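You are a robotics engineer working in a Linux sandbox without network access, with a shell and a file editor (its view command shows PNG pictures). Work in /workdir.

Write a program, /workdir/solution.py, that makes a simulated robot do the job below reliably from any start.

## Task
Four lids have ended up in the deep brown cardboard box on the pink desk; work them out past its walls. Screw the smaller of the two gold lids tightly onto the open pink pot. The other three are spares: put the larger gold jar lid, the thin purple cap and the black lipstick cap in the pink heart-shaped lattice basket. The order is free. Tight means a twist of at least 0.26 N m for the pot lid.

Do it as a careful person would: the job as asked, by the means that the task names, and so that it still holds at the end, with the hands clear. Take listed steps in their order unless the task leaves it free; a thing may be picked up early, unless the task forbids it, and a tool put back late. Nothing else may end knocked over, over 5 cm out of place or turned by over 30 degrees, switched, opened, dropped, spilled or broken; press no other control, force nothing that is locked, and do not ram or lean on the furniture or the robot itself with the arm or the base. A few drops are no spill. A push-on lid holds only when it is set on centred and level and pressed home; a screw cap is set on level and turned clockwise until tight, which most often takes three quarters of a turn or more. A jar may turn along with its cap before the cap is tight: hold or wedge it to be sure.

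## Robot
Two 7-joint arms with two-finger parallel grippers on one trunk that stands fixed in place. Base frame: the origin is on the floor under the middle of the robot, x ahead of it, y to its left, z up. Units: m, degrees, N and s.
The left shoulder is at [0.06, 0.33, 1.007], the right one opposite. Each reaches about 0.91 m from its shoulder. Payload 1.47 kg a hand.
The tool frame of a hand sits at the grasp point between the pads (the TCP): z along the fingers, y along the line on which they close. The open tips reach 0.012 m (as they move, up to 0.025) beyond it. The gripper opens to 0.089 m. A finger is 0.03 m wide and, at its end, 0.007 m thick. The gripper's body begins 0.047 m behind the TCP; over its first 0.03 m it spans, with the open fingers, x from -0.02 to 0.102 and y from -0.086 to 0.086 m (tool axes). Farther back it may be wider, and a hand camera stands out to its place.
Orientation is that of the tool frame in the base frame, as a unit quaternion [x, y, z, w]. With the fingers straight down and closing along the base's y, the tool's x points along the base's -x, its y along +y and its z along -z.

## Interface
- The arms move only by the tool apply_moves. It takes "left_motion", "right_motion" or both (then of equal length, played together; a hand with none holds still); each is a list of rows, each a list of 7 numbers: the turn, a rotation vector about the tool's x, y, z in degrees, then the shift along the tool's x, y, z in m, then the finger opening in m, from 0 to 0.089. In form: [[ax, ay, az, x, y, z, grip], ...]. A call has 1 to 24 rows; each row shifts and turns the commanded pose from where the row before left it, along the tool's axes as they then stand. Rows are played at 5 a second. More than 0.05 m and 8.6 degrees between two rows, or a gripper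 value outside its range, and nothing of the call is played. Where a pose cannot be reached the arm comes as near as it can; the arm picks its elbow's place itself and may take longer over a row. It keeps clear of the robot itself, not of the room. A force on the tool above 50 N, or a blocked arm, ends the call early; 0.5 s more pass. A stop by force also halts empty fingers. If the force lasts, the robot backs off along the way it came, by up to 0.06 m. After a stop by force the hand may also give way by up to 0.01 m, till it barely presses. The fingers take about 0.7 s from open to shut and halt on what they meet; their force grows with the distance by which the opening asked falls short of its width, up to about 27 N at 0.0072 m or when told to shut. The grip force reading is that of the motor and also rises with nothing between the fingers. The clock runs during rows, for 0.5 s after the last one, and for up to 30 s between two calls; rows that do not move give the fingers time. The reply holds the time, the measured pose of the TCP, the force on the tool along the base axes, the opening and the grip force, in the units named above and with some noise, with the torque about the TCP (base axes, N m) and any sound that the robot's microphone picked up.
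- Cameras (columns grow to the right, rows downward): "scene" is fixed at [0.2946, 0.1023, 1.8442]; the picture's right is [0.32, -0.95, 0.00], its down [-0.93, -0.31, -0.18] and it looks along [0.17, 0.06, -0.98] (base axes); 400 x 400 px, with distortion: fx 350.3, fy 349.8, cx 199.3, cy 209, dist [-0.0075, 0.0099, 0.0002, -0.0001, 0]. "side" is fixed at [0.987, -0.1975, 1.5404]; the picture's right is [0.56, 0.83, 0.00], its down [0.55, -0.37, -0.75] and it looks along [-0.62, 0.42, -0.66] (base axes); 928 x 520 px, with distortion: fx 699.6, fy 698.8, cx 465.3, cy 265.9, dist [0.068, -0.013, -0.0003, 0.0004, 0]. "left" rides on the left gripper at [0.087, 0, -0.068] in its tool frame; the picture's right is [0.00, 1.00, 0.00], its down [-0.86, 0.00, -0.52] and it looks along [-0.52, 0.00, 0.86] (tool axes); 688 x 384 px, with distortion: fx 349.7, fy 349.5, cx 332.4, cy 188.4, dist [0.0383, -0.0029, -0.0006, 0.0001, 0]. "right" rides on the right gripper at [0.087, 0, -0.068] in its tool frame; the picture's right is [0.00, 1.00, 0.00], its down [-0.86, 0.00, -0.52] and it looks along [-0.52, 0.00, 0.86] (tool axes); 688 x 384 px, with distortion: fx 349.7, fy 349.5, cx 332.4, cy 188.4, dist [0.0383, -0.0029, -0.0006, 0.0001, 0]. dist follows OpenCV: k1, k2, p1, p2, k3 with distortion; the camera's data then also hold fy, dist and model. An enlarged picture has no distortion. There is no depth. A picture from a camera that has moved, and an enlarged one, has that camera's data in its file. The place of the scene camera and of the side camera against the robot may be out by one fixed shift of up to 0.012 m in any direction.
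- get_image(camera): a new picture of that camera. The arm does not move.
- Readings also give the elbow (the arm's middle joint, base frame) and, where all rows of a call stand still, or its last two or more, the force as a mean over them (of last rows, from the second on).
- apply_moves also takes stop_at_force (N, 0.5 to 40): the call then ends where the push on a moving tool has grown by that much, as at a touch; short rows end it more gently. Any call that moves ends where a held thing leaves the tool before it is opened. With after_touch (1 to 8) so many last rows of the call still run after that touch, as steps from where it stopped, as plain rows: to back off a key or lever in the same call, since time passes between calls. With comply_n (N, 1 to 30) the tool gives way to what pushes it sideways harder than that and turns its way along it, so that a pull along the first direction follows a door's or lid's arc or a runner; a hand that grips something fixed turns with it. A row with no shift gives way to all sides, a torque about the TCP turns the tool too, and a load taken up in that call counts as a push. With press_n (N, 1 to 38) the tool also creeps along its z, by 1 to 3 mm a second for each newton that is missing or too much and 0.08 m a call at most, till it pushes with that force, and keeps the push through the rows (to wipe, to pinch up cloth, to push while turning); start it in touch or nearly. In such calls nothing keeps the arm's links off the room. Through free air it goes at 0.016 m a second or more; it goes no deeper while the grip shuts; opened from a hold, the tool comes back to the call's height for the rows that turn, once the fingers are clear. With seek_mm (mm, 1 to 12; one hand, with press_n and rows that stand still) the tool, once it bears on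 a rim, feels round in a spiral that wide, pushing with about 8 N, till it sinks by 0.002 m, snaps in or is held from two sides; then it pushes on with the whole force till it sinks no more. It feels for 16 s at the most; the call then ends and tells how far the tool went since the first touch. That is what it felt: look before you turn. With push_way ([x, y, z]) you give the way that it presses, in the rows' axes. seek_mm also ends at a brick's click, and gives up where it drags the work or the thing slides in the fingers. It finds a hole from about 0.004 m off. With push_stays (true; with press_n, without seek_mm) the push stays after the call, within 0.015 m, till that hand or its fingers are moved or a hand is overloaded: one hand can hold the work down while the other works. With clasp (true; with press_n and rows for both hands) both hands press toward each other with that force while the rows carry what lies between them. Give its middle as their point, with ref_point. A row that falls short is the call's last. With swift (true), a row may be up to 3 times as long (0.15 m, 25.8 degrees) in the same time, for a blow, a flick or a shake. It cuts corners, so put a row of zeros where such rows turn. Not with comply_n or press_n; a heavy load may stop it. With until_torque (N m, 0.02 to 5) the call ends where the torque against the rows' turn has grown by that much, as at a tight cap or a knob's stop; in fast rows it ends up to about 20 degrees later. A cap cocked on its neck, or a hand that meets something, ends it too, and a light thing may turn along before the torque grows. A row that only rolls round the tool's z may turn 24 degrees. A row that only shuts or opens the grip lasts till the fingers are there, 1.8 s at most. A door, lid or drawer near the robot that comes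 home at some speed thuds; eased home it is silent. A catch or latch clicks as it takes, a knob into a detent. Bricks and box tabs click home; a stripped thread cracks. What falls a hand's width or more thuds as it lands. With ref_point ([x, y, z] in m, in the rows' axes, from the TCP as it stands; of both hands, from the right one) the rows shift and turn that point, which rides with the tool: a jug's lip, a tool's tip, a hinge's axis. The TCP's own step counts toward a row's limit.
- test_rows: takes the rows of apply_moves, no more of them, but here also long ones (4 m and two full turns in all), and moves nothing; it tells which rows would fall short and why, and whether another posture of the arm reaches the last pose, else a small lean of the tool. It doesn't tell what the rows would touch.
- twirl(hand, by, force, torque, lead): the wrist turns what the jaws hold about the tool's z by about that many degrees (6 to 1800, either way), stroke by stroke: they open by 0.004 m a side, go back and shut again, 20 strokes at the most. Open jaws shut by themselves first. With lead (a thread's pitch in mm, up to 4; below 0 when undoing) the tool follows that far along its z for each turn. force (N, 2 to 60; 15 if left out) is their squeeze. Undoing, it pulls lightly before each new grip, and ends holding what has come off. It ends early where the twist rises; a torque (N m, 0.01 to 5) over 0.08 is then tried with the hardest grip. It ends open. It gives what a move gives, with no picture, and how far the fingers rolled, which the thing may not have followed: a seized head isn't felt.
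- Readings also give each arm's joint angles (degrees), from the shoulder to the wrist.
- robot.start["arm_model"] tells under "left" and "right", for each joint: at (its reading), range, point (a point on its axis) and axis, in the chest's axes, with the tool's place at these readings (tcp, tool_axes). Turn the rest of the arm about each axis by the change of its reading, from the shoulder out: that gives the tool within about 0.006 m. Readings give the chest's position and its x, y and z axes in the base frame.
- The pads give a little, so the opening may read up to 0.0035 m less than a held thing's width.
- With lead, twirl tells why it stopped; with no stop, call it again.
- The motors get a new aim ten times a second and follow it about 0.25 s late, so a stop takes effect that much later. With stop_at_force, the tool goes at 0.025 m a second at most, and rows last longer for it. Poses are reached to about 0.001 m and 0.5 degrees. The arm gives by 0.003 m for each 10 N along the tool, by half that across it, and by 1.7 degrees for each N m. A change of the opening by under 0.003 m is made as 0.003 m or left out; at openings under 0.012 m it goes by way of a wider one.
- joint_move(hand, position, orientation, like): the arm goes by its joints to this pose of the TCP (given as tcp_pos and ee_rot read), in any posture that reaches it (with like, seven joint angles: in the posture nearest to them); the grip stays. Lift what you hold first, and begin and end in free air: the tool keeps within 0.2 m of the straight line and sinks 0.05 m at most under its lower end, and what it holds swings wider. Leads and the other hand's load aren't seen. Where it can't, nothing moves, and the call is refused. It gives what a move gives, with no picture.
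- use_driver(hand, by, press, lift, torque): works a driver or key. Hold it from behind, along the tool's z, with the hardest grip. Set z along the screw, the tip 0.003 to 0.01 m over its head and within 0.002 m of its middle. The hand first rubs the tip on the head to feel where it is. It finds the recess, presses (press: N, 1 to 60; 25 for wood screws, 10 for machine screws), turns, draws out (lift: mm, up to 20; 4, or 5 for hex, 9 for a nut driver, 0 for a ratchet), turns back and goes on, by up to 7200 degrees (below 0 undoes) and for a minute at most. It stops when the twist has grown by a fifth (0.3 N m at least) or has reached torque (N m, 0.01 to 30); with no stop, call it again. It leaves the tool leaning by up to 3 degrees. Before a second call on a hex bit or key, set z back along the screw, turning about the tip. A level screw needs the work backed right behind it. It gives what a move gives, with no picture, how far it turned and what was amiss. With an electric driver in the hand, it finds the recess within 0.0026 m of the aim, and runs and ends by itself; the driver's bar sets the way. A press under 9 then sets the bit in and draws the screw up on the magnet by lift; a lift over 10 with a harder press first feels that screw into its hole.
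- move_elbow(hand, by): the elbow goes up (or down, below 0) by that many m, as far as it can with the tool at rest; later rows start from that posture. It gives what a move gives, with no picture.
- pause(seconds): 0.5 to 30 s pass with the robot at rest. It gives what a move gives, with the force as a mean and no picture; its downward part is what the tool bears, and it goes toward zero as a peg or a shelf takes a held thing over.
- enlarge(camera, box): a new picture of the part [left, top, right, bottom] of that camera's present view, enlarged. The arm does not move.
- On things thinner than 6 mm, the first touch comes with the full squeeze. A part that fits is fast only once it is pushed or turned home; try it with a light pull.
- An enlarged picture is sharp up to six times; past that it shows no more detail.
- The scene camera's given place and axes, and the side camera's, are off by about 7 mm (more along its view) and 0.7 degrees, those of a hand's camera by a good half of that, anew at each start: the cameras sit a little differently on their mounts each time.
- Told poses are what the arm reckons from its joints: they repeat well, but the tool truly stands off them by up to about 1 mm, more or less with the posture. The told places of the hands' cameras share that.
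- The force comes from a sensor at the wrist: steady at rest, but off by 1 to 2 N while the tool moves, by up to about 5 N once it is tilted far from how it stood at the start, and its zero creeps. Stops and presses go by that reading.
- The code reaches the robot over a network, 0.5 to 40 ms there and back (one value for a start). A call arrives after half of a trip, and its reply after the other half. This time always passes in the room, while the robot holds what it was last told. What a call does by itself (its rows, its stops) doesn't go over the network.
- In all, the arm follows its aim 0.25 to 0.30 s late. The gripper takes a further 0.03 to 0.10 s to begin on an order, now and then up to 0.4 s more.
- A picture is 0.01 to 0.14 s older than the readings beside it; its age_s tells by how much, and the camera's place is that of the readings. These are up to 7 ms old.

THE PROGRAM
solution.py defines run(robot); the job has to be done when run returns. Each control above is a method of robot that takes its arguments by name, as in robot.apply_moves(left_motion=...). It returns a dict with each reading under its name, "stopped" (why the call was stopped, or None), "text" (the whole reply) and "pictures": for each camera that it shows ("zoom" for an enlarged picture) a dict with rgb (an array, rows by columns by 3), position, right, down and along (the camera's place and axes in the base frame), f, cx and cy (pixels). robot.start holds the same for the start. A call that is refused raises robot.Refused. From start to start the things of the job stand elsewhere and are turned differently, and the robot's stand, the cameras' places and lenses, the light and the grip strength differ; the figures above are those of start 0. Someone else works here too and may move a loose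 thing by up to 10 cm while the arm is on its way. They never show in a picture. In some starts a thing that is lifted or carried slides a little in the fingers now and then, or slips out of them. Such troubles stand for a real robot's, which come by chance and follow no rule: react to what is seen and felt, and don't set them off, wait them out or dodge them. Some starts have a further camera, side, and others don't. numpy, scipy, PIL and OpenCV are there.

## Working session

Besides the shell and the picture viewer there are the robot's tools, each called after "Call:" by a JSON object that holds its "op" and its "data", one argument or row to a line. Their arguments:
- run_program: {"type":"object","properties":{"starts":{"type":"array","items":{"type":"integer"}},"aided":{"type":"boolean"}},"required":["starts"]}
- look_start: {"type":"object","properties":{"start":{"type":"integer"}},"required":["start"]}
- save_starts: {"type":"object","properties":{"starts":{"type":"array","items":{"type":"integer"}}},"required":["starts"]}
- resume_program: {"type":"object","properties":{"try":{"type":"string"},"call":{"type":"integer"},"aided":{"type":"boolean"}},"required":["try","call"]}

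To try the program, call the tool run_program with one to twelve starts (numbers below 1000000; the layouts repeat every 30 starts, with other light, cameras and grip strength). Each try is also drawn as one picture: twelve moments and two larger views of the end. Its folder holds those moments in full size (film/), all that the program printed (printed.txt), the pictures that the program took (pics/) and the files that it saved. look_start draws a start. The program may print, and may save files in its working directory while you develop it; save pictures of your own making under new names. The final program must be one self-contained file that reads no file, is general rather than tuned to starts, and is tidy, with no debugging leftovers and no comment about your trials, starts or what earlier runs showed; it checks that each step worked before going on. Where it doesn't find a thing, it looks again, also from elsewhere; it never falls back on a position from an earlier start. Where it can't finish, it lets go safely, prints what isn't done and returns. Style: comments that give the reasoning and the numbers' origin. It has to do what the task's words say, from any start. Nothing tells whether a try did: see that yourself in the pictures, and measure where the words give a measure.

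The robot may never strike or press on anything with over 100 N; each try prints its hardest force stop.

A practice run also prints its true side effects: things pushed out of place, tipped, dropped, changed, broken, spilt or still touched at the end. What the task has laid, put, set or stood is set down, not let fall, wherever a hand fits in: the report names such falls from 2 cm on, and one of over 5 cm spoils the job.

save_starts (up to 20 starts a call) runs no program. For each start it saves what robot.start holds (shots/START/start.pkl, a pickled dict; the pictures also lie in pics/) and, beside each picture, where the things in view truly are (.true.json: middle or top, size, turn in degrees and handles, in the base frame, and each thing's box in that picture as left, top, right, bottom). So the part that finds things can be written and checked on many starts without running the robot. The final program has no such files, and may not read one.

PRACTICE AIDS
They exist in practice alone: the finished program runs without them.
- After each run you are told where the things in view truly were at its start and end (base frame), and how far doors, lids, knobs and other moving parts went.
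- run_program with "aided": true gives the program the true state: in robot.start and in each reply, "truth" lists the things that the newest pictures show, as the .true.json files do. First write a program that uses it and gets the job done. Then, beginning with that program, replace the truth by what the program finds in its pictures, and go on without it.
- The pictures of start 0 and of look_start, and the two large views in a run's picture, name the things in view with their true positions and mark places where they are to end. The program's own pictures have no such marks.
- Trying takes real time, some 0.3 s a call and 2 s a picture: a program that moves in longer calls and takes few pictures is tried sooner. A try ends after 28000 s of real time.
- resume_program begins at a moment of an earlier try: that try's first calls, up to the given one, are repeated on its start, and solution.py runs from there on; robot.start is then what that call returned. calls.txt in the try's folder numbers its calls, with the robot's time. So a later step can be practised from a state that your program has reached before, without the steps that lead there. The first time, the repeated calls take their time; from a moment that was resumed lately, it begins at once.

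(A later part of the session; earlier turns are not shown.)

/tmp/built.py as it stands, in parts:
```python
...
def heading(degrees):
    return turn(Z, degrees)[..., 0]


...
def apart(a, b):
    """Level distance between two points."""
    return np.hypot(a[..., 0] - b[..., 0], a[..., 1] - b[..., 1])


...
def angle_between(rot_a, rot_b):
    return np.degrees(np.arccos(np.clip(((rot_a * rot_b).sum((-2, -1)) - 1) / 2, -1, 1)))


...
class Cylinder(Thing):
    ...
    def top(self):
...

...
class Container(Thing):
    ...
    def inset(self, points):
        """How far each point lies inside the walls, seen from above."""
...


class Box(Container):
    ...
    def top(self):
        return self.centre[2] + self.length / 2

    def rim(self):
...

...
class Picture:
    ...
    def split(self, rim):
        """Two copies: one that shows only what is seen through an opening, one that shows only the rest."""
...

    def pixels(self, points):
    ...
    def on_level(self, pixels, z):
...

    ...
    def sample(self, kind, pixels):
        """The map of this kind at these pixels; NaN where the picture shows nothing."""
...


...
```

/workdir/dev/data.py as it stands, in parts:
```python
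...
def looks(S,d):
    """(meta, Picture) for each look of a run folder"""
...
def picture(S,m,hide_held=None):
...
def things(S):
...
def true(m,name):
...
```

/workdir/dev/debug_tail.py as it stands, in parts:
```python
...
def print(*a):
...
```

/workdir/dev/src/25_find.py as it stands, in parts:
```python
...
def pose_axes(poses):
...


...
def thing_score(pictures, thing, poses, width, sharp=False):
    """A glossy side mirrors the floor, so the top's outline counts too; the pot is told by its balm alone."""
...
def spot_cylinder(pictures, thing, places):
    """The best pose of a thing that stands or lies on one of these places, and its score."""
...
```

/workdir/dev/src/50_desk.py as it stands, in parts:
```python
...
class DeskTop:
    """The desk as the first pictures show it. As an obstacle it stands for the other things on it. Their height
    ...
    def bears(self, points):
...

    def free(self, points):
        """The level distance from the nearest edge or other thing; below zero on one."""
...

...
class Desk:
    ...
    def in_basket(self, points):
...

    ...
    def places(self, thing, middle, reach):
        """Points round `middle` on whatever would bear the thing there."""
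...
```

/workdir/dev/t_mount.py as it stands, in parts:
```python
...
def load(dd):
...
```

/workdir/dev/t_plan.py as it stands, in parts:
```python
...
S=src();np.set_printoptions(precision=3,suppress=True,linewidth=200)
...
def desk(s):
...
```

```bash
cd /workdir/dev; cat > t_decoy.py <<'E'
import sys,time;sys.path.insert(0,'/workdir/dev')
from t_plan import *
from multiprocessing import Pool
import functools
def ring(p,t,pose,gap):
    h=S.heading(np.arange(0,360,15));ax=S.pose_axes(pose)[:,2]*[1,1,0]
    pts=pose[:3]+h*(t.radius+gap)+np.sign(h@ax)[:,None]*ax*(t.length/2-t.radius/2)
    u=p.sample('desk',p.pixels(pts));return (u<.08).sum()/max(np.isfinite(u).sum(),1)
def one(dd):
    s=int(dd.split('start')[-1]);L=looks(S,dd);d=desk(s%30);later={m['arm']:m for m in L};out=[]
    first=[m for m in L if not np.any(m['mount'])];rest=[m for m in L if np.any(m['mount']) and m['file']]
    views=[picture(S,dict(m,mount=later[m['arm']]['mount'],cast=later[m['arm']]['cast'])) for m in first]
    d.box.centre,d.box.axes=rest[0]['things']['box'];d.level=rest[0]['level']
    for t in d.things[1:]: t.centre=t.axes=None
    d.top=S.DeskTop(views,d.box);outs=[v.split(d.box.rim())[1] for v in views];seen=[]
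    for m in rest:
        if m['hold'] or m['pos'][2]<.98: continue
        if any(np.linalg.norm(m['pos']-a)<.01 and S.angle_between(m['rot'],b)<5 and c==str(true(m,'lipstick cap')) for a,b,c in seen): continue
        seen.append((m['pos'],m['rot'],str(true(m,'lipstick cap'))))
        p=picture(S,m);d.level=m['level'];d.lid_on_pot=m['lid_on_pot']
        for t in d.things: t.centre,t.axes=m['things'][t.name]
        mid=p.on_level([p.middle],d.level)[0];t=d.caps[1];t.axes=None;c=true(m,t.name);_,r=p.split(d.box.rim())
        pl=d.places(t,mid,.3);pl=pl[(d.box.inset(pl)<0)&d.top.bears(pl)&(S.apart(pl,p.place)<.6*(p.place[2]-d.level))]
        pl=pl[~np.array(d.in_basket(pl))] if d.basket.axes is not None else pl
        for k in range(3):
            if not len(pl): break
            pose,score=S.spot_cylinder([r],t,pl)
            if score<.45: break
            pl=pl[S.apart(pl,pose)>.035]
            spine=pose[:3]+np.outer([-.3,0,.3],S.pose_axes(pose)[:,2]*t.length)
            old=np.array([S.thing_score([v],t,pose[None],.003)[0] for v in outs]);oc=np.array([v.sample('desk',v.pixels(spine)) for v in outs])
            shown=np.isfinite(oc).all(1)
            out.append(dict(run=dd[-11:],n=m['n'],score=score,pose=pose,err=99 if c is None else np.linalg.norm(pose[:3]-c)*1e3,free=float(d.top.free(pose[:3])),old=old[shown],oldc=(oc[shown]<.08).mean() if shown.any() else -1,
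                  r8=ring(r,t,pose,.008),r14=ring(r,t,pose,.014),slope=np.degrees(np.arctan2(S.apart(p.place,pose),p.place[2]-pose[2]))))
    return out
if __name__=='__main__':
    D=[d for a in sys.argv[1:] for d in sorted(glob.glob('/workdir/runs/'+a))]
    with Pool(2) as P: R=sum(P.map(one,D,1),[])
    pickle.dump(R,open('/tmp/decoy.pkl','wb'))
E
export OMP_NUM_THREADS=1; time python3 t_decoy.py '022*' '024*' '025*' '021*' '023*'; python3 - <<'E'
import pickle,numpy as np
np.set_printoptions(precision=2,suppress=True,linewidth=200)
R=pickle.load(open('/tmp/decoy.pkl','rb'))
f=lambda x:print(x['run'],x['n'],f"s{x['score']:.2f} e{x['err']:.0f} {x['pose'][[0,1,4]]} free{x['free']*1e3:.0f} r8 {x['r8']:.2f} r14 {x['r14']:.2f} sl{x['slope']:.0f} oldc {x['oldc']:.2f} old{len(x['old'])} {x['old'].max(initial=0):.2f}")
print('TRUE');[f(x) for x in R if x['err']<8]
F=[x for x in R if x['err']>=8];print('FALSE',len(F));[f(x) for x in F if x['score']>.5 and x['free']>-.002]
E
```

```text
TRUE
/022_start7 159 s0.89 e1 [ 0.57  0.3  90.  ] free25 r8 0.95 r14 0.89 sl19 oldc 1.00 old4 -0.00
/022_start7 165 s0.77 e1 [ 0.57  0.3  90.  ] free25 r8 1.00 r14 1.00 sl14 oldc 1.00 old4 -0.00
/022_start7 174 s0.72 e2 [ 0.57  0.3  90.  ] free24 r8 0.79 r14 0.75 sl18 oldc 1.00 old4 -0.00
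/022_start7 177 s0.68 e2 [ 0.57  0.3  90.  ] free25 r8 1.00 r14 1.00 sl17 oldc 1.00 old4 -0.00
/022_start7 180 s0.88 e1 [ 0.57  0.3  90.  ] free25 r8 1.00 r14 0.79 sl18 oldc 1.00 old4 -0.00
/022_start7 295 s0.89 e1 [ 0.57  0.3  90.  ] free25 r8 1.00 r14 0.92 sl28 oldc 1.00 old4 -0.00
/022_start7 338 s0.91 e1 [ 0.58  0.3  90.  ] free25 r8 1.00 r14 0.83 sl32 oldc 1.00 old4 -0.00
/022_start7 359 s0.74 e1 [ 0.58  0.3  90.  ] free27 r8 0.67 r14 0.62 sl25 oldc 1.00 old5 -0.00
024_start10 180 s0.95 e1 [ 0.56 -0.05  0.  ] free59 r8 1.00 r14 1.00 sl1 oldc 1.00 old5 0.02
024_start10 194 s0.84 e1 [ 0.56 -0.04 90.  ] free59 r8 1.00 r14 0.83 sl0 oldc 1.00 old6 0.12
024_start10 207 s0.73 e1 [ 0.59  0.   90.  ] free27 r8 0.79 r14 0.75 sl10 oldc 1.00 old3 0.00
024_start10 210 s0.76 e2 [ 0.59 -0.   90.  ] free28 r8 0.88 r14 0.79 sl0 oldc 1.00 old3 0.00
024_start10 232 s0.58 e5 [ 0.82  0.25 90.  ] free20 r8 0.54 r14 0.46 sl9 oldc 0.67 old2 0.16
/025_start2 282 s0.95 e2 [0.59 0.17 0.  ] free41 r8 1.00 r14 1.00 sl4 oldc 1.00 old8 0.00
/025_start7 225 s0.70 e1 [ 0.59  0.29 90.  ] free36 r8 0.71 r14 0.79 sl10 oldc 1.00 old7 0.00
/025_start7 231 s0.65 e1 [ 0.59  0.29 90.  ] free36 r8 0.83 r14 0.75 sl17 oldc 1.00 old7 0.00
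/025_start7 237 s0.64 e2 [ 0.59  0.28 90.  ] free37 r8 1.00 r14 1.00 sl31 oldc 1.00 old6 -0.00
021_start10 173 s0.95 e0 [ 0.56 -0.04  0.  ] free56 r8 1.00 r14 1.00 sl0 oldc 1.00 old5 0.02
FALSE 716
022_start10 52 s0.74 e342 [ 0.94  0.04 90.  ] free23 r8 0.62 r14 0.58 sl15 oldc 0.83 old2 0.00
022_start10 52 s0.52 e382 [ 1.02  0.01 90.  ] free13 r8 0.28 r14 0.28 sl25 oldc 1.00 old1 0.31
022_start10 55 s0.69 e456 [ 0.96  0.18 90.  ] free42 r8 0.50 r14 0.50 sl25 oldc 1.00 old1 0.00
022_start10 55 s0.68 e340 [ 0.94  0.04 90.  ] free25 r8 0.89 r14 0.81 sl29 oldc 0.67 old2 0.00
022_start10 93 s0.57 e217 [ 0.62  0.03 90.  ] free1 r8 0.62 r14 0.58 sl17 oldc 0.50 old6 0.59
022_start10 93 s0.53 e226 [ 0.56  0.01 90.  ] free19 r8 0.58 r14 0.58 sl9 oldc 1.00 old3 0.26
022_start10 171 s0.55 e851 [ 0.6   0.03 90.  ] free6 r8 0.67 r14 0.67 sl16 oldc 0.56 old6 0.48
022_start10 177 s0.52 e835 [ 0.54  0.   90.  ] free24 r8 0.29 r14 0.20 sl3 oldc 0.40 old5 0.20
022_start10 177 s0.51 e847 [ 0.6   0.05 90.  ] free1 r8 0.38 r14 0.46 sl12 oldc 0.40 old5 0.21
022_start10 187 s0.79 e1035 [ 0.95  0.04 90.  ] free20 r8 0.62 r14 0.67 sl27 oldc 0.50 old2 0.00
022_start10 187 s0.72 e1029 [ 0.95  0.18 90.  ] free52 r8 0.50 r14 0.54 sl19 oldc 1.00 old1 0.08
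022_start10 190 s0.75 e1034 [ 0.94  0.04 90.  ] free23 r8 0.62 r14 0.54 sl15 oldc 0.83 old2 0.00
022_start10 190 s0.51 e1089 [ 1.02  0.01 90.  ] free15 r8 0.32 r14 0.28 sl26 oldc 1.00 old1 0.32
022_start10 198 s0.66 e1073 [ 0.99 -0.01 90.  ] free3 r8 0.76 r14 0.75 sl31 oldc 0.50 old2 0.50
022_start10 198 s0.65 e1053 [ 0.96 -0.01 90.  ] free17 r8 0.75 r14 0.71 sl28 oldc 0.33 old3 0.58
022_start10 222 s0.70 e1021 [ 0.94  0.15 90.  ] free56 r8 0.42 r14 0.46 sl31 oldc 1.00 old2 0.13
022_start10 225 s0.82 e1035 [ 0.95  0.04 90.  ] free20 r8 0.62 r14 0.67 sl28 oldc 0.50 old2 0.00
022_start10 225 s0.70 e1036 [ 0.96  0.18 90.  ] free42 r8 0.33 r14 0.50 sl21 oldc 1.00 old1 0.02
022_start10 228 s0.53 e847 [ 0.6   0.05 90.  ] free5 r8 0.58 r14 0.62 sl20 oldc 0.47 old5 0.43
022_start10 239 s0.53 e1030 [ 0.83 -0.23 90.  ] free165 r8 0.79 r14 0.88 sl9 oldc -1.00 old0 0.00
022_start10 245 s0.60 e861 [ 0.62  0.03 90.  ] free1 r8 0.58 r14 0.58 sl27 oldc 0.61 old6 0.60
022_start10 287 s0.78 e1040 [ 0.97  0.17 90.  ] free35 r8 0.54 r14 0.62 sl23 oldc 1.00 old1 0.00
022_start10 287 s0.76 e1036 [ 0.95  0.03 90.  ] free20 r8 0.62 r14 0.71 sl31 oldc 0.50 old2 0.00
022_start10 287 s0.65 e1015 [ 0.93  0.18 90.  ] free50 r8 0.46 r14 0.46 sl17 oldc 1.00 old1 0.04
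022_start13 53 s0.70 e343 [ 0.8   0.19 90.  ] free-1 r8 0.62 r14 0.58 sl16 oldc 0.67 old1 0.00
022_start13 56 s0.71 e476 [ 0.78  0.38 90.  ] free8 r8 0.46 r14 0.54 sl22 oldc -1.00 old0 0.00
022_start13 56 s0.58 e444 [ 0.8   0.33 90.  ] free18 r8 0.43 r14 0.61 sl24 oldc -1.00 old0 0.00
022_start13 90 s0.66 e213 [ 0.49  0.18 90.  ] free0 r8 1.00 r14 1.00 sl29 oldc 0.50 old8 0.55
022_start13 124 s0.69 e439 [ 0.79  0.32 90.  ] free23 r8 0.42 r14 0.43 sl23 oldc 1.00 old1 0.08
022_start13 124 s0.63 e472 [ 0.79  0.37 90.  ] free17 r8 0.46 r14 0.46 sl22 oldc -1.00 old0 0.00
022_start13 155 s0.52 e238 [ 0.45  0.19 90.  ] free3 r8 0.65 r14 0.67 sl27 oldc 0.38 old7 0.31
022_start13 161 s0.52 e241 [ 0.47  0.18 90.  ] free3 r8 0.81 r14 0.81 sl25 oldc 0.50 old8 0.53
022_start13 164 s0.65 e212 [ 0.54  0.18 90.  ] free4 r8 0.79 r14 0.79 sl29 oldc 0.67 old8 0.60
022_start13 217 s0.53 e178 [ 0.55  0.21 90.  ] free4 r8 0.50 r14 0.50 sl11 oldc 0.42 old8 0.51
022_start13 217 s0.52 e127 [ 0.56  0.26 90.  ] free5 r8 0.31 r14 0.31 sl18 oldc 0.67 old5 0.19
022_start13 265 s0.51 e168 [ 0.56  0.22 90.  ] free8 r8 0.47 r14 0.53 sl11 oldc 0.95 old7 0.13
022_start13 284 s0.63 e182 [ 0.55  0.21 90.  ] free1 r8 0.75 r14 0.73 sl22 oldc 0.29 old8 0.49
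022_start13 297 s0.62 e341 [ 0.81  0.14 90.  ] free17 r8 0.71 r14 0.68 sl33 oldc 0.67 old2 0.63
022_start13 383 s0.75 e229 [ 0.8   0.32 90.  ] free18 r8 0.50 r14 0.58 sl20 oldc -1.00 old0 0.00
022_start13 386 s0.70 e390 [ 0.89  0.14 90.  ] free24 r8 0.71 r14 0.75 sl17 oldc 1.00 old1 0.17
022_start13 386 s0.64 e367 [ 0.85  0.14 90.  ] free17 r8 0.67 r14 0.67 sl13 oldc 1.00 old1 0.47
022_start13 396 s0.71 e370 [ 0.86  0.14 90.  ] free20 r8 0.55 r14 0.44 sl33 oldc 0.50 old2 0.41
022_start13 396 s0.62 e183 [ 0.55  0.21 90.  ] free4 r8 1.00 r14 0.92 sl23 oldc 0.46 old8 0.38
022_start13 418 s0.61 e105 [ 0.55  0.29 90.  ] free0 r8 0.62 r14 0.50 sl32 oldc 0.58 old4 0.52
022_start13 421 s0.77 e288 [ 0.8   0.19 90.  ] free-0 r8 0.62 r14 0.62 sl3 oldc 0.67 old1 0.00
022_start13 421 s0.58 e179 [ 0.7   0.25 90.  ] free57 r8 1.00 r14 1.00 sl16 oldc 1.00 old3 0.12
022_start13 424 s0.54 e158 [ 0.55  0.23 90.  ] free5 r8 0.58 r14 0.58 sl28 oldc 0.39 old6 0.25
022_start13 504 s0.72 e287 [ 0.79  0.19 90.  ] free2 r8 0.67 r14 0.58 sl15 oldc 0.67 old1 0.00
022_start13 515 s0.58 e11 [ 0.58  0.39 90.  ] free22 r8 0.54 r14 0.54 sl32 oldc 0.78 old3 0.00
/022_start3 53 s0.68 e341 [ 0.74  0.24 90.  ] free30 r8 0.62 r14 0.54 sl16 oldc 1.00 old1 0.00
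/022_start3 56 s0.71 e472 [ 0.73  0.42 90.  ] free12 r8 0.46 r14 0.54 sl22 oldc -1.00 old0 0.00
/022_start3 56 s0.63 e443 [ 0.75  0.37 90.  ] free16 r8 0.47 r14 0.62 sl25 oldc 1.00 old1 0.01
/022_start3 72 s0.57 e211 [ 0.47  0.23 90.  ] free3 r8 1.00 r14 1.00 sl31 oldc 0.42 old8 0.60
/022_start3 90 s0.68 e211 [ 0.45  0.23 90.  ] free-1 r8 0.73 r14 0.60 sl29 oldc 0.46 old8 0.56
/022_start3 90 s0.57 e210 [ 0.49  0.23 90.  ] free5 r8 0.69 r14 0.69 sl27 oldc 0.58 old8 0.60
/022_start3 179 s0.55 e136 [ 0.48  0.23 90.  ] free0 r8 0.58 r14 0.67 sl19 oldc 0.38 old8 0.68
/022_start3 189 s0.62 e164 [ 0.4   0.24 90.  ] free-0 r8 0.67 r14 0.67 sl30 oldc 0.44 old6 0.53
/022_start3 202 s0.58 e185 [ 0.39  0.24 90.  ] free5 r8 0.42 r14 0.50 sl29 oldc 0.60 old5 0.27
/022_start3 262 s0.65 e183 [ 0.46  0.23 90.  ] free-1 r8 0.71 r14 0.82 sl30 oldc 0.33 old8 0.60
/022_start3 262 s0.57 e170 [ 0.49  0.23 90.  ] free-1 r8 0.59 r14 0.59 sl28 oldc 0.50 old8 0.60
/022_start3 275 s0.66 e178 [ 0.48  0.23 90.  ] free5 r8 0.92 r14 1.00 sl29 oldc 0.50 old8 0.65
/022_start3 288 s0.71 e182 [ 0.48  0.23 90.  ] free5 r8 0.90 r14 1.00 sl29 oldc 0.54 old8 0.66
/022_start3 297 s0.71 e194 [ 0.46  0.23 90.  ] free-2 r8 1.00 r14 1.00 sl31 oldc 0.38 old8 0.60
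/022_start3 314 s0.63 e179 [ 0.48  0.23 90.  ] free2 r8 0.89 r14 0.82 sl24 oldc 0.33 old8 0.63
/022_start3 328 s0.53 e251 [ 0.68 -0.15 90.  ] free39 r8 0.91 r14 0.67 sl19 oldc 0.86 old7 0.03
/022_start3 328 s0.52 e143 [ 0.72  0.04 90.  ] free94 r8 0.71 r14 0.70 sl27 oldc 1.00 old9 0.02
/022_start3 328 s0.51 e153 [ 0.71 -0.   90.  ] free106 r8 0.75 r14 0.82 sl21 oldc 1.00 old9 0.00
/022_start7 53 s0.71 e343 [ 0.79  0.24 90.  ] free31 r8 0.62 r14 0.62 sl15 oldc 1.00 old2 0.00
/022_start7 53 s0.53 e299 [ 0.55  0.32 90.  ] free-2 r8 0.62 r14 0.58 sl21 oldc 0.33 old5 0.50
/022_start7 56 s0.64 e466 [0.77 0.42 0.  ] free9 r8 0.33 r14 0.46 sl20 oldc -1.00 old0 0.00
/022_start7 56 s0.62 e444 [ 0.81  0.37 90.  ] free33 r8 0.50 r14 0.56 sl25 oldc 1.00 old1 0.03
/022_start7 59 s0.53 e212 [ 0.51  0.23 90.  ] free15 r8 1.00 r14 1.00 sl30 oldc 0.88 old8 0.58
/022_start7 87 s0.70 e215 [ 0.5   0.23 90.  ] free5 r8 0.50 r14 0.47 sl26 oldc 0.46 old8 0.60
/022_start7 87 s0.60 e227 [ 0.55  0.25 90.  ] free10 r8 0.72 r14 0.76 sl22 oldc 0.58 old8 0.43
/022_start7 90 s0.57 e211 [ 0.52  0.23 90.  ] free16 r8 1.00 r14 1.00 sl30 oldc 0.96 old8 0.57
/022_start7 162 s0.62 e72 [ 0.54  0.23 90.  ] free16 r8 0.88 r14 0.72 sl22 oldc 0.71 old8 0.59
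/022_start7 168 s0.69 e116 [ 0.48  0.23 90.  ] free-1 r8 0.67 r14 0.58 sl32 oldc 0.62 old8 0.55
/022_start7 168 s0.67 e80 [ 0.53  0.23 90.  ] free20 r8 0.79 r14 0.79 sl28 oldc 0.96 old8 0.68
/022_start7 168 s0.55 e29 [ 0.56  0.27 90.  ] free13 r8 0.54 r14 0.62 sl32 oldc 0.83 old8 0.12
/022_start7 174 s0.78 e227 [ 0.79  0.24 90.  ] free31 r8 0.58 r14 0.67 sl27 oldc 1.00 old2 0.00
/022_start7 177 s0.71 e224 [ 0.79  0.24 90.  ] free31 r8 0.62 r14 0.54 sl15 oldc 1.00 old2 0.00
/022_start7 183 s0.67 e260 [ 0.81  0.19 90.  ] free31 r8 0.75 r14 0.71 sl28 oldc 0.67 old5 0.68
/022_start7 183 s0.59 e286 [ 0.84  0.19 90.  ] free19 r8 0.71 r14 0.67 sl30 oldc 0.75 old4 0.64
/022_start7 186 s0.66 e94 [ 0.51  0.23 90.  ] free13 r8 0.54 r14 0.54 sl28 oldc 0.71 old8 0.55
/022_start7 186 s0.63 e262 [ 0.81  0.19 90.  ] free31 r8 0.73 r14 0.73 sl32 oldc 0.80 old5 0.65
/022_start7 186 s0.61 e63 [ 0.54  0.24 90.  ] free11 r8 0.88 r14 0.88 sl25 oldc 0.50 old8 0.44
/022_start7 192 s0.70 e58 [ 0.55  0.24 90.  ] free10 r8 0.79 r14 0.79 sl23 oldc 0.50 old8 0.44
/022_start7 192 s0.68 e103 [ 0.5   0.23 90.  ] free4 r8 0.50 r14 0.47 sl27 oldc 0.54 old8 0.61
/022_start7 209 s0.58 e88 [0.54 0.22 0.  ] free35 r8 0.93 r14 0.85 sl32 oldc 0.88 old8 0.36
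/022_start7 212 s0.65 e100 [ 0.5   0.23 90.  ] free6 r8 0.85 r14 0.77 sl28 oldc 0.58 old8 0.58
/022_start7 212 s0.60 e122 [ 0.48  0.23 90.  ] free1 r8 0.67 r14 0.64 sl29 oldc 0.46 old8 0.64
/022_start7 233 s0.70 e89 [ 0.51  0.23 90.  ] free13 r8 0.46 r14 0.54 sl28 oldc 0.62 old8 0.59
/022_start7 233 s0.63 e55 [ 0.55  0.25 90.  ] free8 r8 0.59 r14 0.75 sl25 oldc 0.33 old8 0.47
/022_start7 233 s0.56 e265 [ 0.82  0.19 90.  ] free28 r8 0.73 r14 0.73 sl31 oldc 0.80 old5 0.60
/022_start7 252 s0.66 e59 [ 0.55  0.24 90.  ] free10 r8 0.81 r14 0.80 sl21 oldc 0.62 old8 0.44
/022_start7 252 s0.61 e87 [ 0.52  0.23 90.  ] free13 r8 0.58 r14 0.62 sl23 oldc 0.54 old8 0.58
/022_start7 265 s0.65 e77 [ 0.53  0.23 90.  ] free18 r8 0.62 r14 0.67 sl19 oldc 0.62 old8 0.68
/022_start7 265 s0.53 e10 [0.57 0.29 0.  ] free25 r8 1.00 r14 0.92 sl28 oldc 1.00 old5 -0.00
/022_start7 295 s0.58 e80 [ 0.53  0.23 90.  ] free17 r8 0.67 r14 0.71 sl17 oldc 0.67 old8 0.65
/022_start7 301 s0.67 e79 [ 0.53  0.23 90.  ] free18 r8 0.75 r14 0.80 sl24 oldc 0.71 old8 0.64
/022_start7 301 s0.66 e124 [ 0.47  0.23 90.  ] free-2 r8 0.81 r14 0.81 sl23 oldc 0.38 old8 0.62
/022_start7 304 s0.59 e101 [ 0.5   0.23 90.  ] free6 r8 0.54 r14 0.54 sl18 oldc 0.58 old8 0.59
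/022_start7 304 s0.58 e81 [ 0.53  0.23 90.  ] free17 r8 0.53 r14 0.67 sl16 oldc 0.79 old8 0.64
/022_start7 324 s0.66 e82 [ 0.52  0.23 90.  ] free16 r8 0.73 r14 0.73 sl27 oldc 0.75 old8 0.61
/022_start7 338 s0.60 e79 [ 0.53  0.23 90.  ] free17 r8 0.67 r14 0.70 sl21 oldc 0.75 old8 0.68
/022_start7 338 s0.58 e204 [0.43 0.15 0.  ] free31 r8 0.93 r14 0.93 sl13 oldc 1.00 old8 0.05
/022_start7 359 s0.71 e247 [ 0.82  0.36 90.  ] free44 r8 0.56 r14 0.57 sl28 oldc 1.00 old1 -0.00
/022_start7 359 s0.68 e240 [ 0.8   0.39 90.  ] free17 r8 0.00 r14 0.04 sl24 oldc -1.00 old0 0.00
/022_start7 364 s0.51 e430 [ 0.49 -0.13 90.  ] free73 r8 0.80 r14 0.81 sl24 oldc 1.00 old5 0.02
/022_start7 393 s0.63 e82 [ 0.53  0.23 90.  ] free17 r8 0.53 r14 0.56 sl26 oldc 0.79 old8 0.63
/022_start7 396 s0.58 e77 [ 0.54  0.23 90.  ] free22 r8 0.67 r14 0.67 sl23 oldc 0.83 old8 0.59
024_start10 52 s0.73 e342 [ 0.95  0.04 90.  ] free13 r8 0.62 r14 0.54 sl15 oldc 0.83 old2 0.00
024_start10 55 s0.67 e340 [ 0.94  0.04 90.  ] free12 r8 0.94 r14 0.86 sl32 oldc 0.50 old2 0.00
024_start10 55 s0.66 e454 [ 0.97  0.18 90.  ] free39 r8 0.50 r14 0.57 sl26 oldc 1.00 old1 0.00
024_start10 55 s0.58 e472 [ 0.93  0.23 90.  ] free9 r8 0.50 r14 0.58 sl21 oldc -1.00 old0 0.00
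024_start10 93 s0.69 e229 [ 0.56  0.01 90.  ] free14 r8 0.50 r14 0.54 sl9 oldc 0.78 old3 0.33
024_start10 115 s0.68 e445 [ 0.97  0.16 90.  ] free39 r8 0.43 r14 0.50 sl25 oldc 1.00 old1 0.00
024_start10 115 s0.71 e473 [ 0.93  0.23 90.  ] free8 r8 0.38 r14 0.42 sl19 oldc -1.00 old0 0.00
024_start10 115 s0.63 e442 [ 0.93  0.19 90.  ] free48 r8 0.38 r14 0.46 sl19 oldc 0.67 old1 0.05
024_start10 120 s0.61 e217 [ 0.62  0.03 90.  ] free1 r8 0.58 r14 0.58 sl27 oldc 0.61 old6 0.59
024_start10 180 s0.57 e93 [ 0.62  0.03 90.  ] free1 r8 0.67 r14 0.62 sl16 oldc 0.61 old6 0.57
024_start10 194 s0.57 e89 [ 0.62  0.03 90.  ] free1 r8 0.71 r14 0.62 sl16 oldc 0.56 old6 0.58
024_start10 232 s0.62 e148 [ 0.94  0.17 90.  ] free61 r8 0.56 r14 0.62 sl24 oldc 1.00 old1 0.16
024_start13 53 s0.69 e344 [ 0.8   0.19 90.  ] free28 r8 0.62 r14 0.54 sl16 oldc 0.67 old1 0.00
024_start13 56 s0.63 e457 [ 0.77  0.36 90.  ] free24 r8 0.50 r14 0.58 sl20 oldc -1.00 old0 0.00
024_start13 56 s0.62 e451 [ 0.8   0.33 90.  ] free12 r8 0.38 r14 0.58 sl24 oldc -1.00 old0 0.00
024_start13 93 s0.70 e468 [ 0.78  0.37 90.  ] free15 r8 0.46 r14 0.58 sl20 oldc -1.00 old0 0.00
024_start13 93 s0.63 e441 [ 0.8   0.32 90.  ] free22 r8 0.42 r14 0.48 sl23 oldc -1.00 old0 0.00
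024_start13 118 s0.62 e340 [ 0.8   0.19 90.  ] free28 r8 0.75 r14 0.94 sl30 oldc 0.67 old2 0.00
024_start13 118 s0.50 e451 [0.8  0.33 0.  ] free12 r8 0.44 r14 0.50 sl27 oldc -1.00 old0 0.00
024_start13 142 s0.67 e145 [ 0.8   0.31 90.  ] free34 r8 0.50 r14 0.54 sl25 oldc 1.00 old1 0.06
024_start13 142 s0.58 e118 [ 0.78  0.37 90.  ] free11 r8 0.46 r14 0.46 sl20 oldc -1.00 old0 0.00
024_start20 52 s0.66 e343 [ 0.75  0.24 90.  ] free29 r8 0.62 r14 0.54 sl16 oldc 1.00 old1 0.00
024_start20 52 s0.51 e384 [ 0.82  0.21 90.  ] free4 r8 0.39 r14 0.38 sl26 oldc 0.33 old2 0.00
024_start20 59 s0.62 e324 [ 0.76  0.19 90.  ] free38 r8 0.75 r14 0.75 sl28 oldc 0.67 old5 0.60
024_start20 59 s0.55 e352 [ 0.79  0.19 90.  ] free24 r8 0.79 r14 0.79 sl30 oldc 0.67 old3 0.55
024_start20 85 s0.82 e341 [ 0.75  0.24 90.  ] free29 r8 0.62 r14 0.62 sl20 oldc 1.00 old1 0.00
024_start20 88 s0.54 e476 [0.72 0.43 0.  ] free8 r8 0.42 r14 0.54 sl22 oldc -1.00 old0 0.00
024_start20 91 s0.67 e211 [ 0.45  0.23 90.  ] free7 r8 1.00 r14 1.00 sl30 oldc 0.50 old8 0.59
024_start20 94 s0.66 e222 [ 0.42  0.23 90.  ] free14 r8 0.76 r14 0.65 sl27 oldc 0.54 old8 0.67
< truncated lines 161-184 >
... oldc 0.42 old8 0.67
/024_start3 190 s0.57 e193 [ 0.61 -0.13 90.  ] free70 r8 0.84 r14 0.88 sl29 oldc 1.00 old4 0.41
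/024_start3 216 s0.73 e440 [ 0.73  0.38 90.  ] free34 r8 0.46 r14 0.46 sl22 oldc 1.00 old1 0.12
/024_start3 216 s0.65 e431 [ 0.76  0.35 90.  ] free38 r8 0.54 r14 0.63 sl28 oldc 1.00 old1 0.00
/024_start3 216 s0.58 e462 [ 0.71  0.42 90.  ] free19 r8 0.38 r14 0.50 sl19 oldc -1.00 old0 0.00
/024_start3 219 s0.53 e170 [ 0.31  0.02 90.  ] free2 r8 0.18 r14 0.27 sl27 oldc 0.29 old8 0.22
/024_start3 240 s0.62 e143 [ 0.75  0.37 90.  ] free21 r8 0.47 r14 0.56 sl25 oldc 1.00 old1 0.01
/024_start3 240 s0.69 e201 [ 0.74  0.23 90.  ] free25 r8 0.62 r14 0.67 sl32 oldc 1.00 old1 0.00
/024_start3 243 s0.76 e107 [ 0.72  0.38 90.  ] free42 r8 0.50 r14 0.54 sl22 oldc 0.67 old1 0.15
/024_start3 243 s0.70 e103 [ 0.71  0.35 90.  ] free64 r8 0.50 r14 0.58 sl25 oldc 0.83 old2 0.12
/024_start3 274 s0.57 e163 [ 0.5   0.27 90.  ] free-2 r8 0.29 r14 0.29 sl16 oldc 0.38 old7 0.38
/024_start3 274 s0.51 e201 [ 0.49  0.23 90.  ] free2 r8 0.50 r14 0.58 sl14 oldc 0.46 old8 0.65
/024_start3 277 s0.63 e163 [ 0.5   0.27 90.  ] free-1 r8 0.29 r14 0.29 sl8 oldc 0.38 old7 0.39
/024_start3 277 s0.51 e200 [ 0.49  0.23 90.  ] free1 r8 0.33 r14 0.33 sl10 oldc 0.46 old8 0.66
/024_start3 304 s0.67 e141 [ 0.74  0.37 90.  ] free25 r8 0.38 r14 0.45 sl24 oldc 1.00 old1 0.06
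/024_start3 304 s0.63 e127 [ 0.73  0.42 90.  ] free19 r8 0.42 r14 0.50 sl21 oldc -1.00 old0 0.00
/024_start3 304 s0.53 e192 [ 0.75  0.26 90.  ] free25 r8 0.75 r14 0.71 sl32 oldc 0.33 old1 0.00
025_start11 98 s0.52 e215 [ 0.58 -0.17 90.  ] free25 r8 0.67 r14 0.58 sl31 oldc 0.57 old7 0.44
/025_start2 53 s0.71 e342 [ 0.79  0.19 90.  ] free10 r8 0.62 r14 0.54 sl16 oldc 0.67 old1 0.00
/025_start2 56 s0.67 e474 [ 0.78  0.38 90.  ] free14 r8 0.50 r14 0.54 sl22 oldc -1.00 old0 0.00
/025_start2 56 s0.66 e443 [ 0.81  0.32 90.  ] free29 r8 0.54 r14 0.62 sl25 oldc 1.00 old1 0.04
/025_start2 59 s0.65 e215 [ 0.52  0.18 90.  ] free-2 r8 0.67 r14 1.00 sl29 oldc 0.33 old8 0.59
/025_start2 72 s0.54 e212 [ 0.52  0.18 90.  ] free3 r8 1.00 r14 1.00 sl31 oldc 0.46 old8 0.58
/025_start2 109 s0.61 e439 [ 0.8   0.32 90.  ] free32 r8 0.53 r14 0.60 sl25 oldc 1.00 old1 0.05
/025_start2 109 s0.51 e359 [ 0.8   0.21 90.  ] free22 r8 0.82 r14 0.87 sl33 oldc 0.67 old1 0.00
/025_start2 236 s0.73 e339 [ 0.8   0.19 90.  ] free4 r8 0.62 r14 0.62 sl30 oldc 0.67 old1 0.00
/025_start2 236 s0.70 e461 [ 0.82  0.33 90.  ] free13 r8 0.53 r14 0.60 sl26 oldc -1.00 old0 0.00
/025_start2 253 s0.60 e151 [ 0.5   0.18 90.  ] free1 r8 0.71 r14 0.71 sl25 oldc 0.71 old8 0.54
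/025_start2 282 s0.53 e155 [ 0.44  0.2  90.  ] free-1 r8 0.35 r14 0.50 sl28 oldc 0.83 old6 0.32
/025_start2 304 s0.75 e125 [ 0.79  0.31 90.  ] free46 r8 0.50 r14 0.58 sl23 oldc 1.00 old1 0.11
/025_start7 53 s0.70 e343 [ 0.79  0.24 90.  ] free31 r8 0.62 r14 0.58 sl15 oldc 1.00 old2 0.00
/025_start7 56 s0.84 e341 [ 0.8   0.24 90.  ] free30 r8 0.50 r14 0.50 sl21 oldc 1.00 old2 0.00
/025_start7 56 s0.53 e439 [ 0.79  0.38 90.  ] free36 r8 0.70 r14 0.72 sl5 oldc 1.00 old1 0.17
/025_start7 59 s0.64 e453 [ 0.82  0.38 90.  ] free27 r8 0.69 r14 0.69 sl26 oldc 1.00 old1 0.00
/025_start7 59 s0.64 e467 [0.77 0.42 0.  ] free10 r8 0.38 r14 0.42 sl20 oldc -1.00 old0 0.00
/025_start7 62 s0.57 e212 [ 0.51  0.23 90.  ] free-1 r8 1.00 r14 1.00 sl30 oldc 0.71 old8 0.57
/025_start7 96 s0.67 e438 [ 0.79  0.37 90.  ] free38 r8 0.42 r14 0.50 sl23 oldc 1.00 old1 0.06
/025_start7 113 s0.61 e213 [ 0.53  0.23 90.  ] free15 r8 0.71 r14 0.71 sl17 oldc 0.67 old8 0.69
/025_start7 127 s0.54 e214 [ 0.52  0.23 90.  ] free13 r8 0.46 r14 0.58 sl12 oldc 0.54 old8 0.60
/025_start7 127 s0.54 e253 [ 0.43  0.25 90.  ] free8 r8 0.17 r14 0.33 sl27 oldc 0.94 old6 0.18
/025_start7 189 s0.64 e460 [ 0.82  0.38 90.  ] free20 r8 0.43 r14 0.50 sl26 oldc -1.00 old0 0.00
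/025_start7 189 s0.69 e338 [ 0.79  0.24 90.  ] free33 r8 0.62 r14 0.71 sl31 oldc 1.00 old2 0.00
/025_start7 225 s0.60 e210 [ 0.79  0.24 90.  ] free34 r8 0.93 r14 0.92 sl30 oldc 1.00 old2 0.00
/025_start7 228 s0.66 e250 [ 0.82  0.36 90.  ] free34 r8 0.46 r14 0.61 sl30 oldc 1.00 old1 -0.00
/025_start7 228 s0.64 e20 [ 0.57  0.28 90.  ] free16 r8 0.58 r14 0.58 sl28 oldc 0.90 old7 0.02
/025_start7 231 s0.55 e57 [ 0.55  0.33 90.  ] free2 r8 0.54 r14 0.46 sl27 oldc 0.33 old4 0.66
/025_start7 234 s0.62 e125 [ 0.47  0.23 90.  ] free-1 r8 1.00 r14 1.00 sl30 oldc 0.42 old8 0.67
/025_start7 237 s0.62 e74 [ 0.54  0.23 90.  ] free19 r8 0.83 r14 0.83 sl29 oldc 0.88 old8 0.58
/025_start7 237 s0.63 e116 [ 0.49  0.23 90.  ] free1 r8 0.54 r14 0.58 sl33 oldc 0.54 old8 0.59
/025_start7 240 s0.77 e214 [ 0.8   0.24 90.  ] free31 r8 0.58 r14 0.62 sl27 oldc 1.00 old2 0.00
/025_start7 240 s0.66 e234 [ 0.8   0.38 90.  ] free30 r8 0.50 r14 0.54 sl20 oldc 1.00 old1 0.05
/025_start7 243 s0.79 e212 [ 0.79  0.24 90.  ] free31 r8 0.58 r14 0.58 sl1 oldc 1.00 old2 0.00
/025_start7 243 s0.52 e320 [ 0.9  0.2 90. ] free21 r8 0.67 r14 0.67 sl19 oldc 1.00 old1 0.00
/025_start7 246 s0.79 e212 [ 0.79  0.24 90.  ] free31 r8 0.62 r14 0.62 sl6 oldc 1.00 old2 0.00
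/025_start7 246 s0.50 e223 [ 0.79  0.37 90.  ] free44 r8 1.00 r14 1.00 sl20 oldc 1.00 old1 0.15
/025_start7 256 s0.78 e213 [ 0.79  0.24 90.  ] free30 r8 0.62 r14 0.54 sl4 oldc 1.00 old1 0.00
/025_start7 256 s0.52 e329 [ 0.91  0.22 90.  ] free9 r8 0.62 r14 0.62 sl23 oldc 0.67 old1 0.00
/025_start7 337 s0.77 e219 [ 0.8   0.24 90.  ] free24 r8 0.62 r14 0.58 sl5 oldc 1.00 old1 -0.00
/025_start7 337 s0.61 e289 [ 0.86  0.21 90.  ] free7 r8 0.43 r14 0.50 sl11 oldc 0.33 old2 0.02
/025_start7 386 s0.77 e223 [ 0.8   0.24 90.  ] free20 r8 0.62 r14 0.54 sl4 oldc 1.00 old1 -0.00
/025_start7 386 s0.55 e339 [ 0.92  0.22 90.  ] free10 r8 0.58 r14 0.62 sl23 oldc 0.67 old1 0.00
/025_start7 415 s0.78 e225 [ 0.81  0.24 90.  ] free18 r8 0.62 r14 0.54 sl6 oldc 1.00 old1 -0.00
/025_start7 415 s0.56 e226 [ 0.79  0.37 90.  ] free41 r8 1.00 r14 1.00 sl20 oldc 1.00 old1 0.20
/025_start7 415 s0.52 e301 [ 0.87  0.2  90.  ] free16 r8 0.14 r14 0.07 sl14 oldc 0.50 old2 0.37
/025_start7 425 s0.79 e228 [ 0.81  0.24 90.  ] free15 r8 0.62 r14 0.54 sl1 oldc 1.00 old1 -0.00
/025_start7 425 s0.55 e343 [ 0.92  0.22 90.  ] free11 r8 0.62 r14 0.62 sl21 oldc 0.67 old1 0.01
/025_start7 425 s0.51 e300 [ 0.88  0.21 90.  ] free12 r8 0.42 r14 0.46 sl14 oldc 0.33 old2 0.14
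/025_start7 454 s0.74 e229 [ 0.81  0.24 90.  ] free14 r8 0.62 r14 0.54 sl5 oldc 1.00 old1 -0.00
/025_start7 454 s0.52 e133 [ 0.71  0.34 90.  ] free67 r8 1.00 r14 1.00 sl28 oldc 1.00 old3 0.13
/025_start7 454 s0.55 e313 [ 0.89  0.2  90.  ] free26 r8 0.36 r14 0.43 sl13 oldc 1.00 old2 0.41
/025_start7 467 s0.72 e231 [ 0.81  0.24 90.  ] free13 r8 0.62 r14 0.58 sl8 oldc 1.00 old1 -0.00
/025_start7 467 s0.51 e300 [ 0.87  0.2  90.  ] free13 r8 0.46 r14 0.50 sl8 oldc 0.33 old2 0.13
/025_start7 480 s0.71 e232 [ 0.81  0.24 90.  ] free12 r8 0.62 r14 0.62 sl9 oldc 1.00 old1 -0.00
/025_start7 480 s0.53 e235 [ 0.81  0.21 90.  ] free24 r8 0.50 r14 0.54 sl11 oldc 0.33 old3 -0.00
/025_start7 480 s0.52 e300 [ 0.87  0.2  90.  ] free13 r8 0.46 r14 0.50 sl7 oldc 0.50 old2 0.14
/025_start7 505 s0.59 e268 [ 0.83  0.18 90.  ] free30 r8 0.31 r14 0.27 sl29 oldc 0.93 old5 0.07
/025_start7 558 s0.64 e63 [ 0.54  0.24 90.  ] free13 r8 0.57 r14 0.57 sl27 oldc 0.62 old8 0.55
/025_start7 573 s0.78 e233 [ 0.82  0.24 90.  ] free11 r8 0.62 r14 0.62 sl2 oldc 0.00 old1 -0.00
/025_start7 613 s0.82 e233 [ 0.81  0.24 90.  ] free11 r8 0.62 r14 0.62 sl11 oldc 0.00 old1 -0.00
/025_start7 613 s0.69 e303 [ 0.88  0.21 90.  ] free14 r8 0.44 r14 0.44 sl16 oldc 0.33 old2 0.26
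/025_start7 628 s0.77 e233 [ 0.82  0.24 90.  ] free11 r8 0.67 r14 0.67 sl1 oldc 0.00 old1 -0.00
/025_start7 628 s0.59 e227 [ 0.8   0.37 90.  ] free39 r8 1.00 r14 1.00 sl24 oldc 1.00 old1 0.07
/025_start7 628 s0.52 e348 [ 0.93  0.22 90.  ] free12 r8 0.62 r14 0.62 sl20 oldc 0.67 old1 0.05
/021_start0 52 s0.60 e342 [ 0.79  0.24 90.  ] free31 r8 0.62 r14 0.62 sl18 oldc 1.00 old1 0.00
/021_start0 52 s0.54 e385 [ 0.87  0.21 90.  ] free8 r8 0.33 r14 0.36 sl28 oldc 0.33 old2 0.00
/021_start0 55 s0.59 e456 [ 0.82  0.38 90.  ] free19 r8 0.62 r14 0.75 sl26 oldc -1.00 old0 0.00
/021_start0 92 s0.59 e449 [ 0.82  0.37 90.  ] free30 r8 0.57 r14 0.50 sl27 oldc 1.00 old1 -0.00
/021_start0 112 s0.68 e312 [ 0.54  0.23 90.  ] free17 r8 0.75 r14 0.75 sl22 oldc 0.58 old8 0.60
/021_start0 112 s0.60 e347 [ 0.55  0.27 90.  ] free1 r8 0.53 r14 0.62 sl25 oldc 0.52 old7 0.53
/021_start0 115 s0.50 e384 [ 0.38  0.27 90.  ] free20 r8 0.33 r14 0.38 sl27 oldc 1.00 old3 0.29
/021_start0 121 s0.51 e332 [ 0.45  0.24 90.  ] free-1 r8 0.67 r14 0.67 sl13 oldc 0.50 old6 0.47
/021_start0 170 s0.64 e399 [ 0.79  0.24 90.  ] free31 r8 0.67 r14 0.71 sl29 oldc 1.00 old2 0.00
021_start10 52 s0.60 e337 [ 0.94  0.03 90.  ] free11 r8 0.58 r14 0.62 sl18 oldc 0.33 old2 0.00
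021_start10 55 s0.66 e340 [ 0.94  0.04 90.  ] free16 r8 1.00 r14 0.86 sl31 oldc 0.33 old2 0.00
021_start10 55 s0.63 e453 [ 0.96  0.18 90.  ] free42 r8 0.50 r14 0.56 sl26 oldc 1.00 old1 0.00
021_start10 55 s0.58 e474 [0.92 0.23 0.  ] free-2 r8 0.46 r14 0.46 sl21 oldc -1.00 old0 0.00
021_start10 94 s0.55 e232 [ 0.56  0.01 90.  ] free12 r8 0.46 r14 0.62 sl8 oldc 0.67 old3 0.21
021_start10 136 s0.55 e236 [ 0.6   0.04 90.  ] free5 r8 0.75 r14 0.71 sl12 oldc 0.72 old6 0.32
021_start10 196 s0.67 e136 [ 0.96  0.16 90.  ] free48 r8 0.50 r14 0.44 sl23 oldc 1.00 old2 0.05
021_start10 196 s0.60 e197 [ 0.95  0.06 90.  ] free22 r8 0.81 r14 0.80 sl32 oldc 0.67 old1 0.00
021_start10 201 s0.62 e280 [ 0.62  0.03 90.  ] free1 r8 0.62 r14 0.62 sl28 oldc 0.61 old6 0.55
021_start10 231 s0.58 e257 [ 0.66  0.03 90.  ] free-1 r8 0.50 r14 0.50 sl20 oldc 0.29 old8 0.61
021_start10 231 s0.56 e287 [ 0.61  0.03 90.  ] free7 r8 0.71 r14 0.62 sl16 oldc 0.33 old6 0.48
/023_start0 52 s0.69 e343 [ 0.8   0.24 90.  ] free29 r8 0.62 r14 0.54 sl15 oldc 1.00 old1 0.00
/023_start0 58 s0.66 e325 [ 0.81  0.19 90.  ] free31 r8 0.75 r14 0.79 sl28 oldc 0.60 old5 0.67
/023_start0 58 s0.57 e351 [ 0.84  0.19 90.  ] free21 r8 0.67 r14 0.71 sl30 oldc 0.75 old4 0.67
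/023_start0 61 s0.62 e211 [ 0.54  0.23 90.  ] free5 r8 0.83 r14 0.85 sl30 oldc 0.67 old8 0.62
/023_start0 71 s0.51 e212 [ 0.37 -0.12 90.  ] free23 r8 0.73 r14 0.80 sl31 oldc 0.60 old5 0.33
/023_start0 84 s0.83 e339 [ 0.8   0.24 90.  ] free29 r8 0.50 r14 0.58 sl20 oldc 1.00 old2 0.00
/023_start0 87 s0.54 e456 [ 0.82  0.38 90.  ] free23 r8 0.62 r14 0.62 sl26 oldc -1.00 old0 0.00
/023_start0 87 s0.52 e475 [0.77 0.43 0.  ] free12 r8 0.46 r14 0.50 sl21 oldc -1.00 old0 0.00
/023_start0 124 s0.66 e450 [ 0.82  0.37 90.  ] free31 r8 0.43 r14 0.50 sl27 oldc 1.00 old1 -0.00
/023_start0 148 s0.64 e337 [ 0.79  0.24 90.  ] free31 r8 0.62 r14 0.71 sl29 oldc 1.00 old2 0.00
/023_start0 172 s0.60 e137 [0.79 0.36 0.  ] free49 r8 0.38 r14 0.46 sl24 oldc 1.00 old1 -0.00
/023_start4 52 s0.65 e343 [ 0.75  0.24 90.  ] free30 r8 0.62 r14 0.58 sl16 oldc 1.00 old1 0.00
/023_start4 55 s0.59 e338 [ 0.75  0.23 90.  ] free31 r8 0.58 r14 0.67 sl32 oldc 1.00 old2 0.00
/023_start4 58 s0.65 e215 [ 0.46  0.23 90.  ] free0 r8 0.75 r14 0.89 sl31 oldc 0.54 old8 0.58
/023_start4 58 s0.61 e211 [ 0.48  0.23 90.  ] free5 r8 0.78 r14 0.83 sl30 oldc 0.67 old8 0.66
/023_start4 71 s0.75 e211 [ 0.48  0.23 90.  ] free4 r8 1.00 r14 1.00 sl33 oldc 0.62 old8 0.67
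/023_start4 92 s0.57 e467 [0.72 0.42 0.  ] free13 r8 0.46 r14 0.42 sl20 oldc -1.00 old0 0.00
/023_start4 92 s0.53 e439 [ 0.75  0.37 90.  ] free18 r8 0.59 r14 0.56 sl24 oldc 1.00 old1 0.01
/023_start4 95 s0.65 e220 [ 0.42  0.23 90.  ] free11 r8 0.67 r14 0.64 sl28 oldc 0.62 old7 0.72
/023_start4 95 s0.58 e213 [ 0.47  0.23 90.  ] free2 r8 0.81 r14 0.88 sl27 oldc 0.46 old8 0.59
/023_start4 117 s0.57 e335 [ 0.75  0.22 90.  ] free29 r8 0.59 r14 0.53 sl32 oldc 0.33 old2 -0.00
/023_start4 117 s0.54 e463 [ 0.58  0.47 90.  ] free8 r8 0.62 r14 0.54 sl23 oldc 0.67 old1 0.00
/023_start4 142 s0.61 e163 [ 0.74  0.24 90.  ] free33 r8 0.58 r14 0.71 sl27 oldc 1.00 old2 0.00
/023_start4 142 s0.55 e155 [ 0.77  0.39 90.  ] free5 r8 0.50 r14 0.50 sl27 oldc -1.00 old0 0.00
/023_start4 146 s0.53 e77 [ 0.56  0.39 90.  ] free61 r8 0.71 r14 0.79 sl20 oldc 1.00 old4 0.01
/023_start4 146 s0.50 e63 [ 0.68  0.37 90.  ] free69 r8 0.38 r14 0.50 sl13 oldc 1.00 old2 0.00
/023_start6 53 s0.73 e343 [ 0.8   0.14 90.  ] free30 r8 0.62 r14 0.58 sl15 oldc 0.50 old2 0.30
/023_start6 56 s0.65 e445 [ 0.81  0.27 90.  ] free32 r8 0.47 r14 0.50 sl24 oldc 1.00 old1 0.02
/023_start6 56 s0.68 e338 [ 0.79  0.14 90.  ] free31 r8 0.62 r14 0.73 sl32 oldc 0.33 old3 0.11
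/023_start6 56 s0.61 e467 [ 0.77  0.32 90.  ] free12 r8 0.38 r14 0.54 sl20 oldc -1.00 old0 0.00
/023_start6 59 s0.64 e212 [ 0.53  0.13 90.  ] free17 r8 0.73 r14 0.91 sl29 oldc 0.88 old8 0.61
/023_start6 72 s0.59 e214 [ 0.53  0.13 90.  ] free15 r8 1.00 r14 1.00 sl31 oldc 0.71 old8 0.65
/023_start6 93 s0.66 e468 [ 0.77  0.32 90.  ] free10 r8 0.46 r14 0.54 sl20 oldc -1.00 old0 0.00
/023_start6 93 s0.61 e448 [ 0.82  0.27 90.  ] free25 r8 0.42 r14 0.50 sl26 oldc 1.00 old1 0.00
/023_start6 93 s0.55 e359 [ 0.8   0.16 90.  ] free22 r8 0.80 r14 0.80 sl32 oldc 0.67 old1 0.00
/023_start6 96 s0.70 e220 [ 0.47  0.13 90.  ] free14 r8 0.87 r14 0.80 sl26 oldc 0.76 old7 0.67
/023_start6 118 s0.63 e462 [ 0.81  0.29 90.  ] free21 r8 0.57 r14 0.64 sl28 oldc 1.00 old1 -0.00
/023_start6 118 s0.62 e341 [ 0.79  0.14 90.  ] free31 r8 0.80 r14 0.82 sl29 oldc 0.50 old2 0.34
/023_start6 143 s0.68 e161 [ 0.8   0.14 90.  ] free28 r8 0.58 r14 0.62 sl27 oldc 0.50 old2 0.10
/023_start6 143 s0.61 e155 [ 0.82  0.29 90.  ] free13 r8 0.45 r14 0.50 sl26 oldc 1.00 old1 -0.00
/023_start6 146 s0.52 e144 [0.56 0.32 0.  ] free10 r8 0.88 r14 0.67 sl30 oldc 0.89 old3 -0.00
/023_start6 146 s0.56 e69 [ 0.62  0.28 90.  ] free67 r8 0.79 r14 0.62 sl21 oldc 1.00 old3 0.04
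/023_start8 52 s0.69 e342 [ 0.84  0.14 90.  ] free31 r8 0.62 r14 0.58 sl15 oldc 0.50 old2 0.27
/023_start8 58 s0.68 e453 [ 0.86  0.28 90.  ] free14 r8 0.50 r14 0.56 sl26 oldc -1.00 old0 0.00
/023_start8 58 s0.59 e475 [0.82 0.33 0.  ] free7 r8 0.46 r14 0.50 sl21 oldc -1.00 old0 0.00
/023_start8 61 s0.73 e212 [ 0.57  0.13 90.  ] free14 r8 1.00 r14 1.00 sl30 oldc 0.62 old8 0.60
/023_start8 95 s0.59 e438 [ 0.84  0.27 90.  ] free31 r8 0.42 r14 0.54 sl23 oldc 1.00 old1 0.06
/023_start8 95 s0.55 e479 [ 0.83  0.33 90.  ] free11 r8 0.29 r14 0.38 sl21 oldc -1.00 old0 0.00
/023_start8 95 s0.55 e359 [ 0.85  0.16 90.  ] free21 r8 0.80 r14 0.80 sl32 oldc 0.33 old2 0.19
/023_start8 98 s0.70 e218 [ 0.52  0.13 90.  ] free11 r8 0.69 r14 0.69 sl27 oldc 0.62 old8 0.71
/023_start8 119 s0.65 e338 [ 0.84  0.14 90.  ] free31 r8 0.79 r14 0.89 sl29 oldc 0.67 old3 0.21
/023_start8 143 s0.62 e149 [0.85 0.26 0.  ] free38 r8 0.33 r14 0.42 sl26 oldc 1.00 old1 -0.00
/023_start8 143 s0.57 e124 [ 0.84  0.32 90.  ] free15 r8 0.38 r14 0.54 sl21 oldc -1.00 old0 0.00
/023_start8 146 s0.52 e125 [ 0.82  0.26 90.  ] free56 r8 0.08 r14 0.29 sl29 oldc 0.67 old2 0.07
real	5m15.005s
user	9m47.324s
sys	0m17.309s
```

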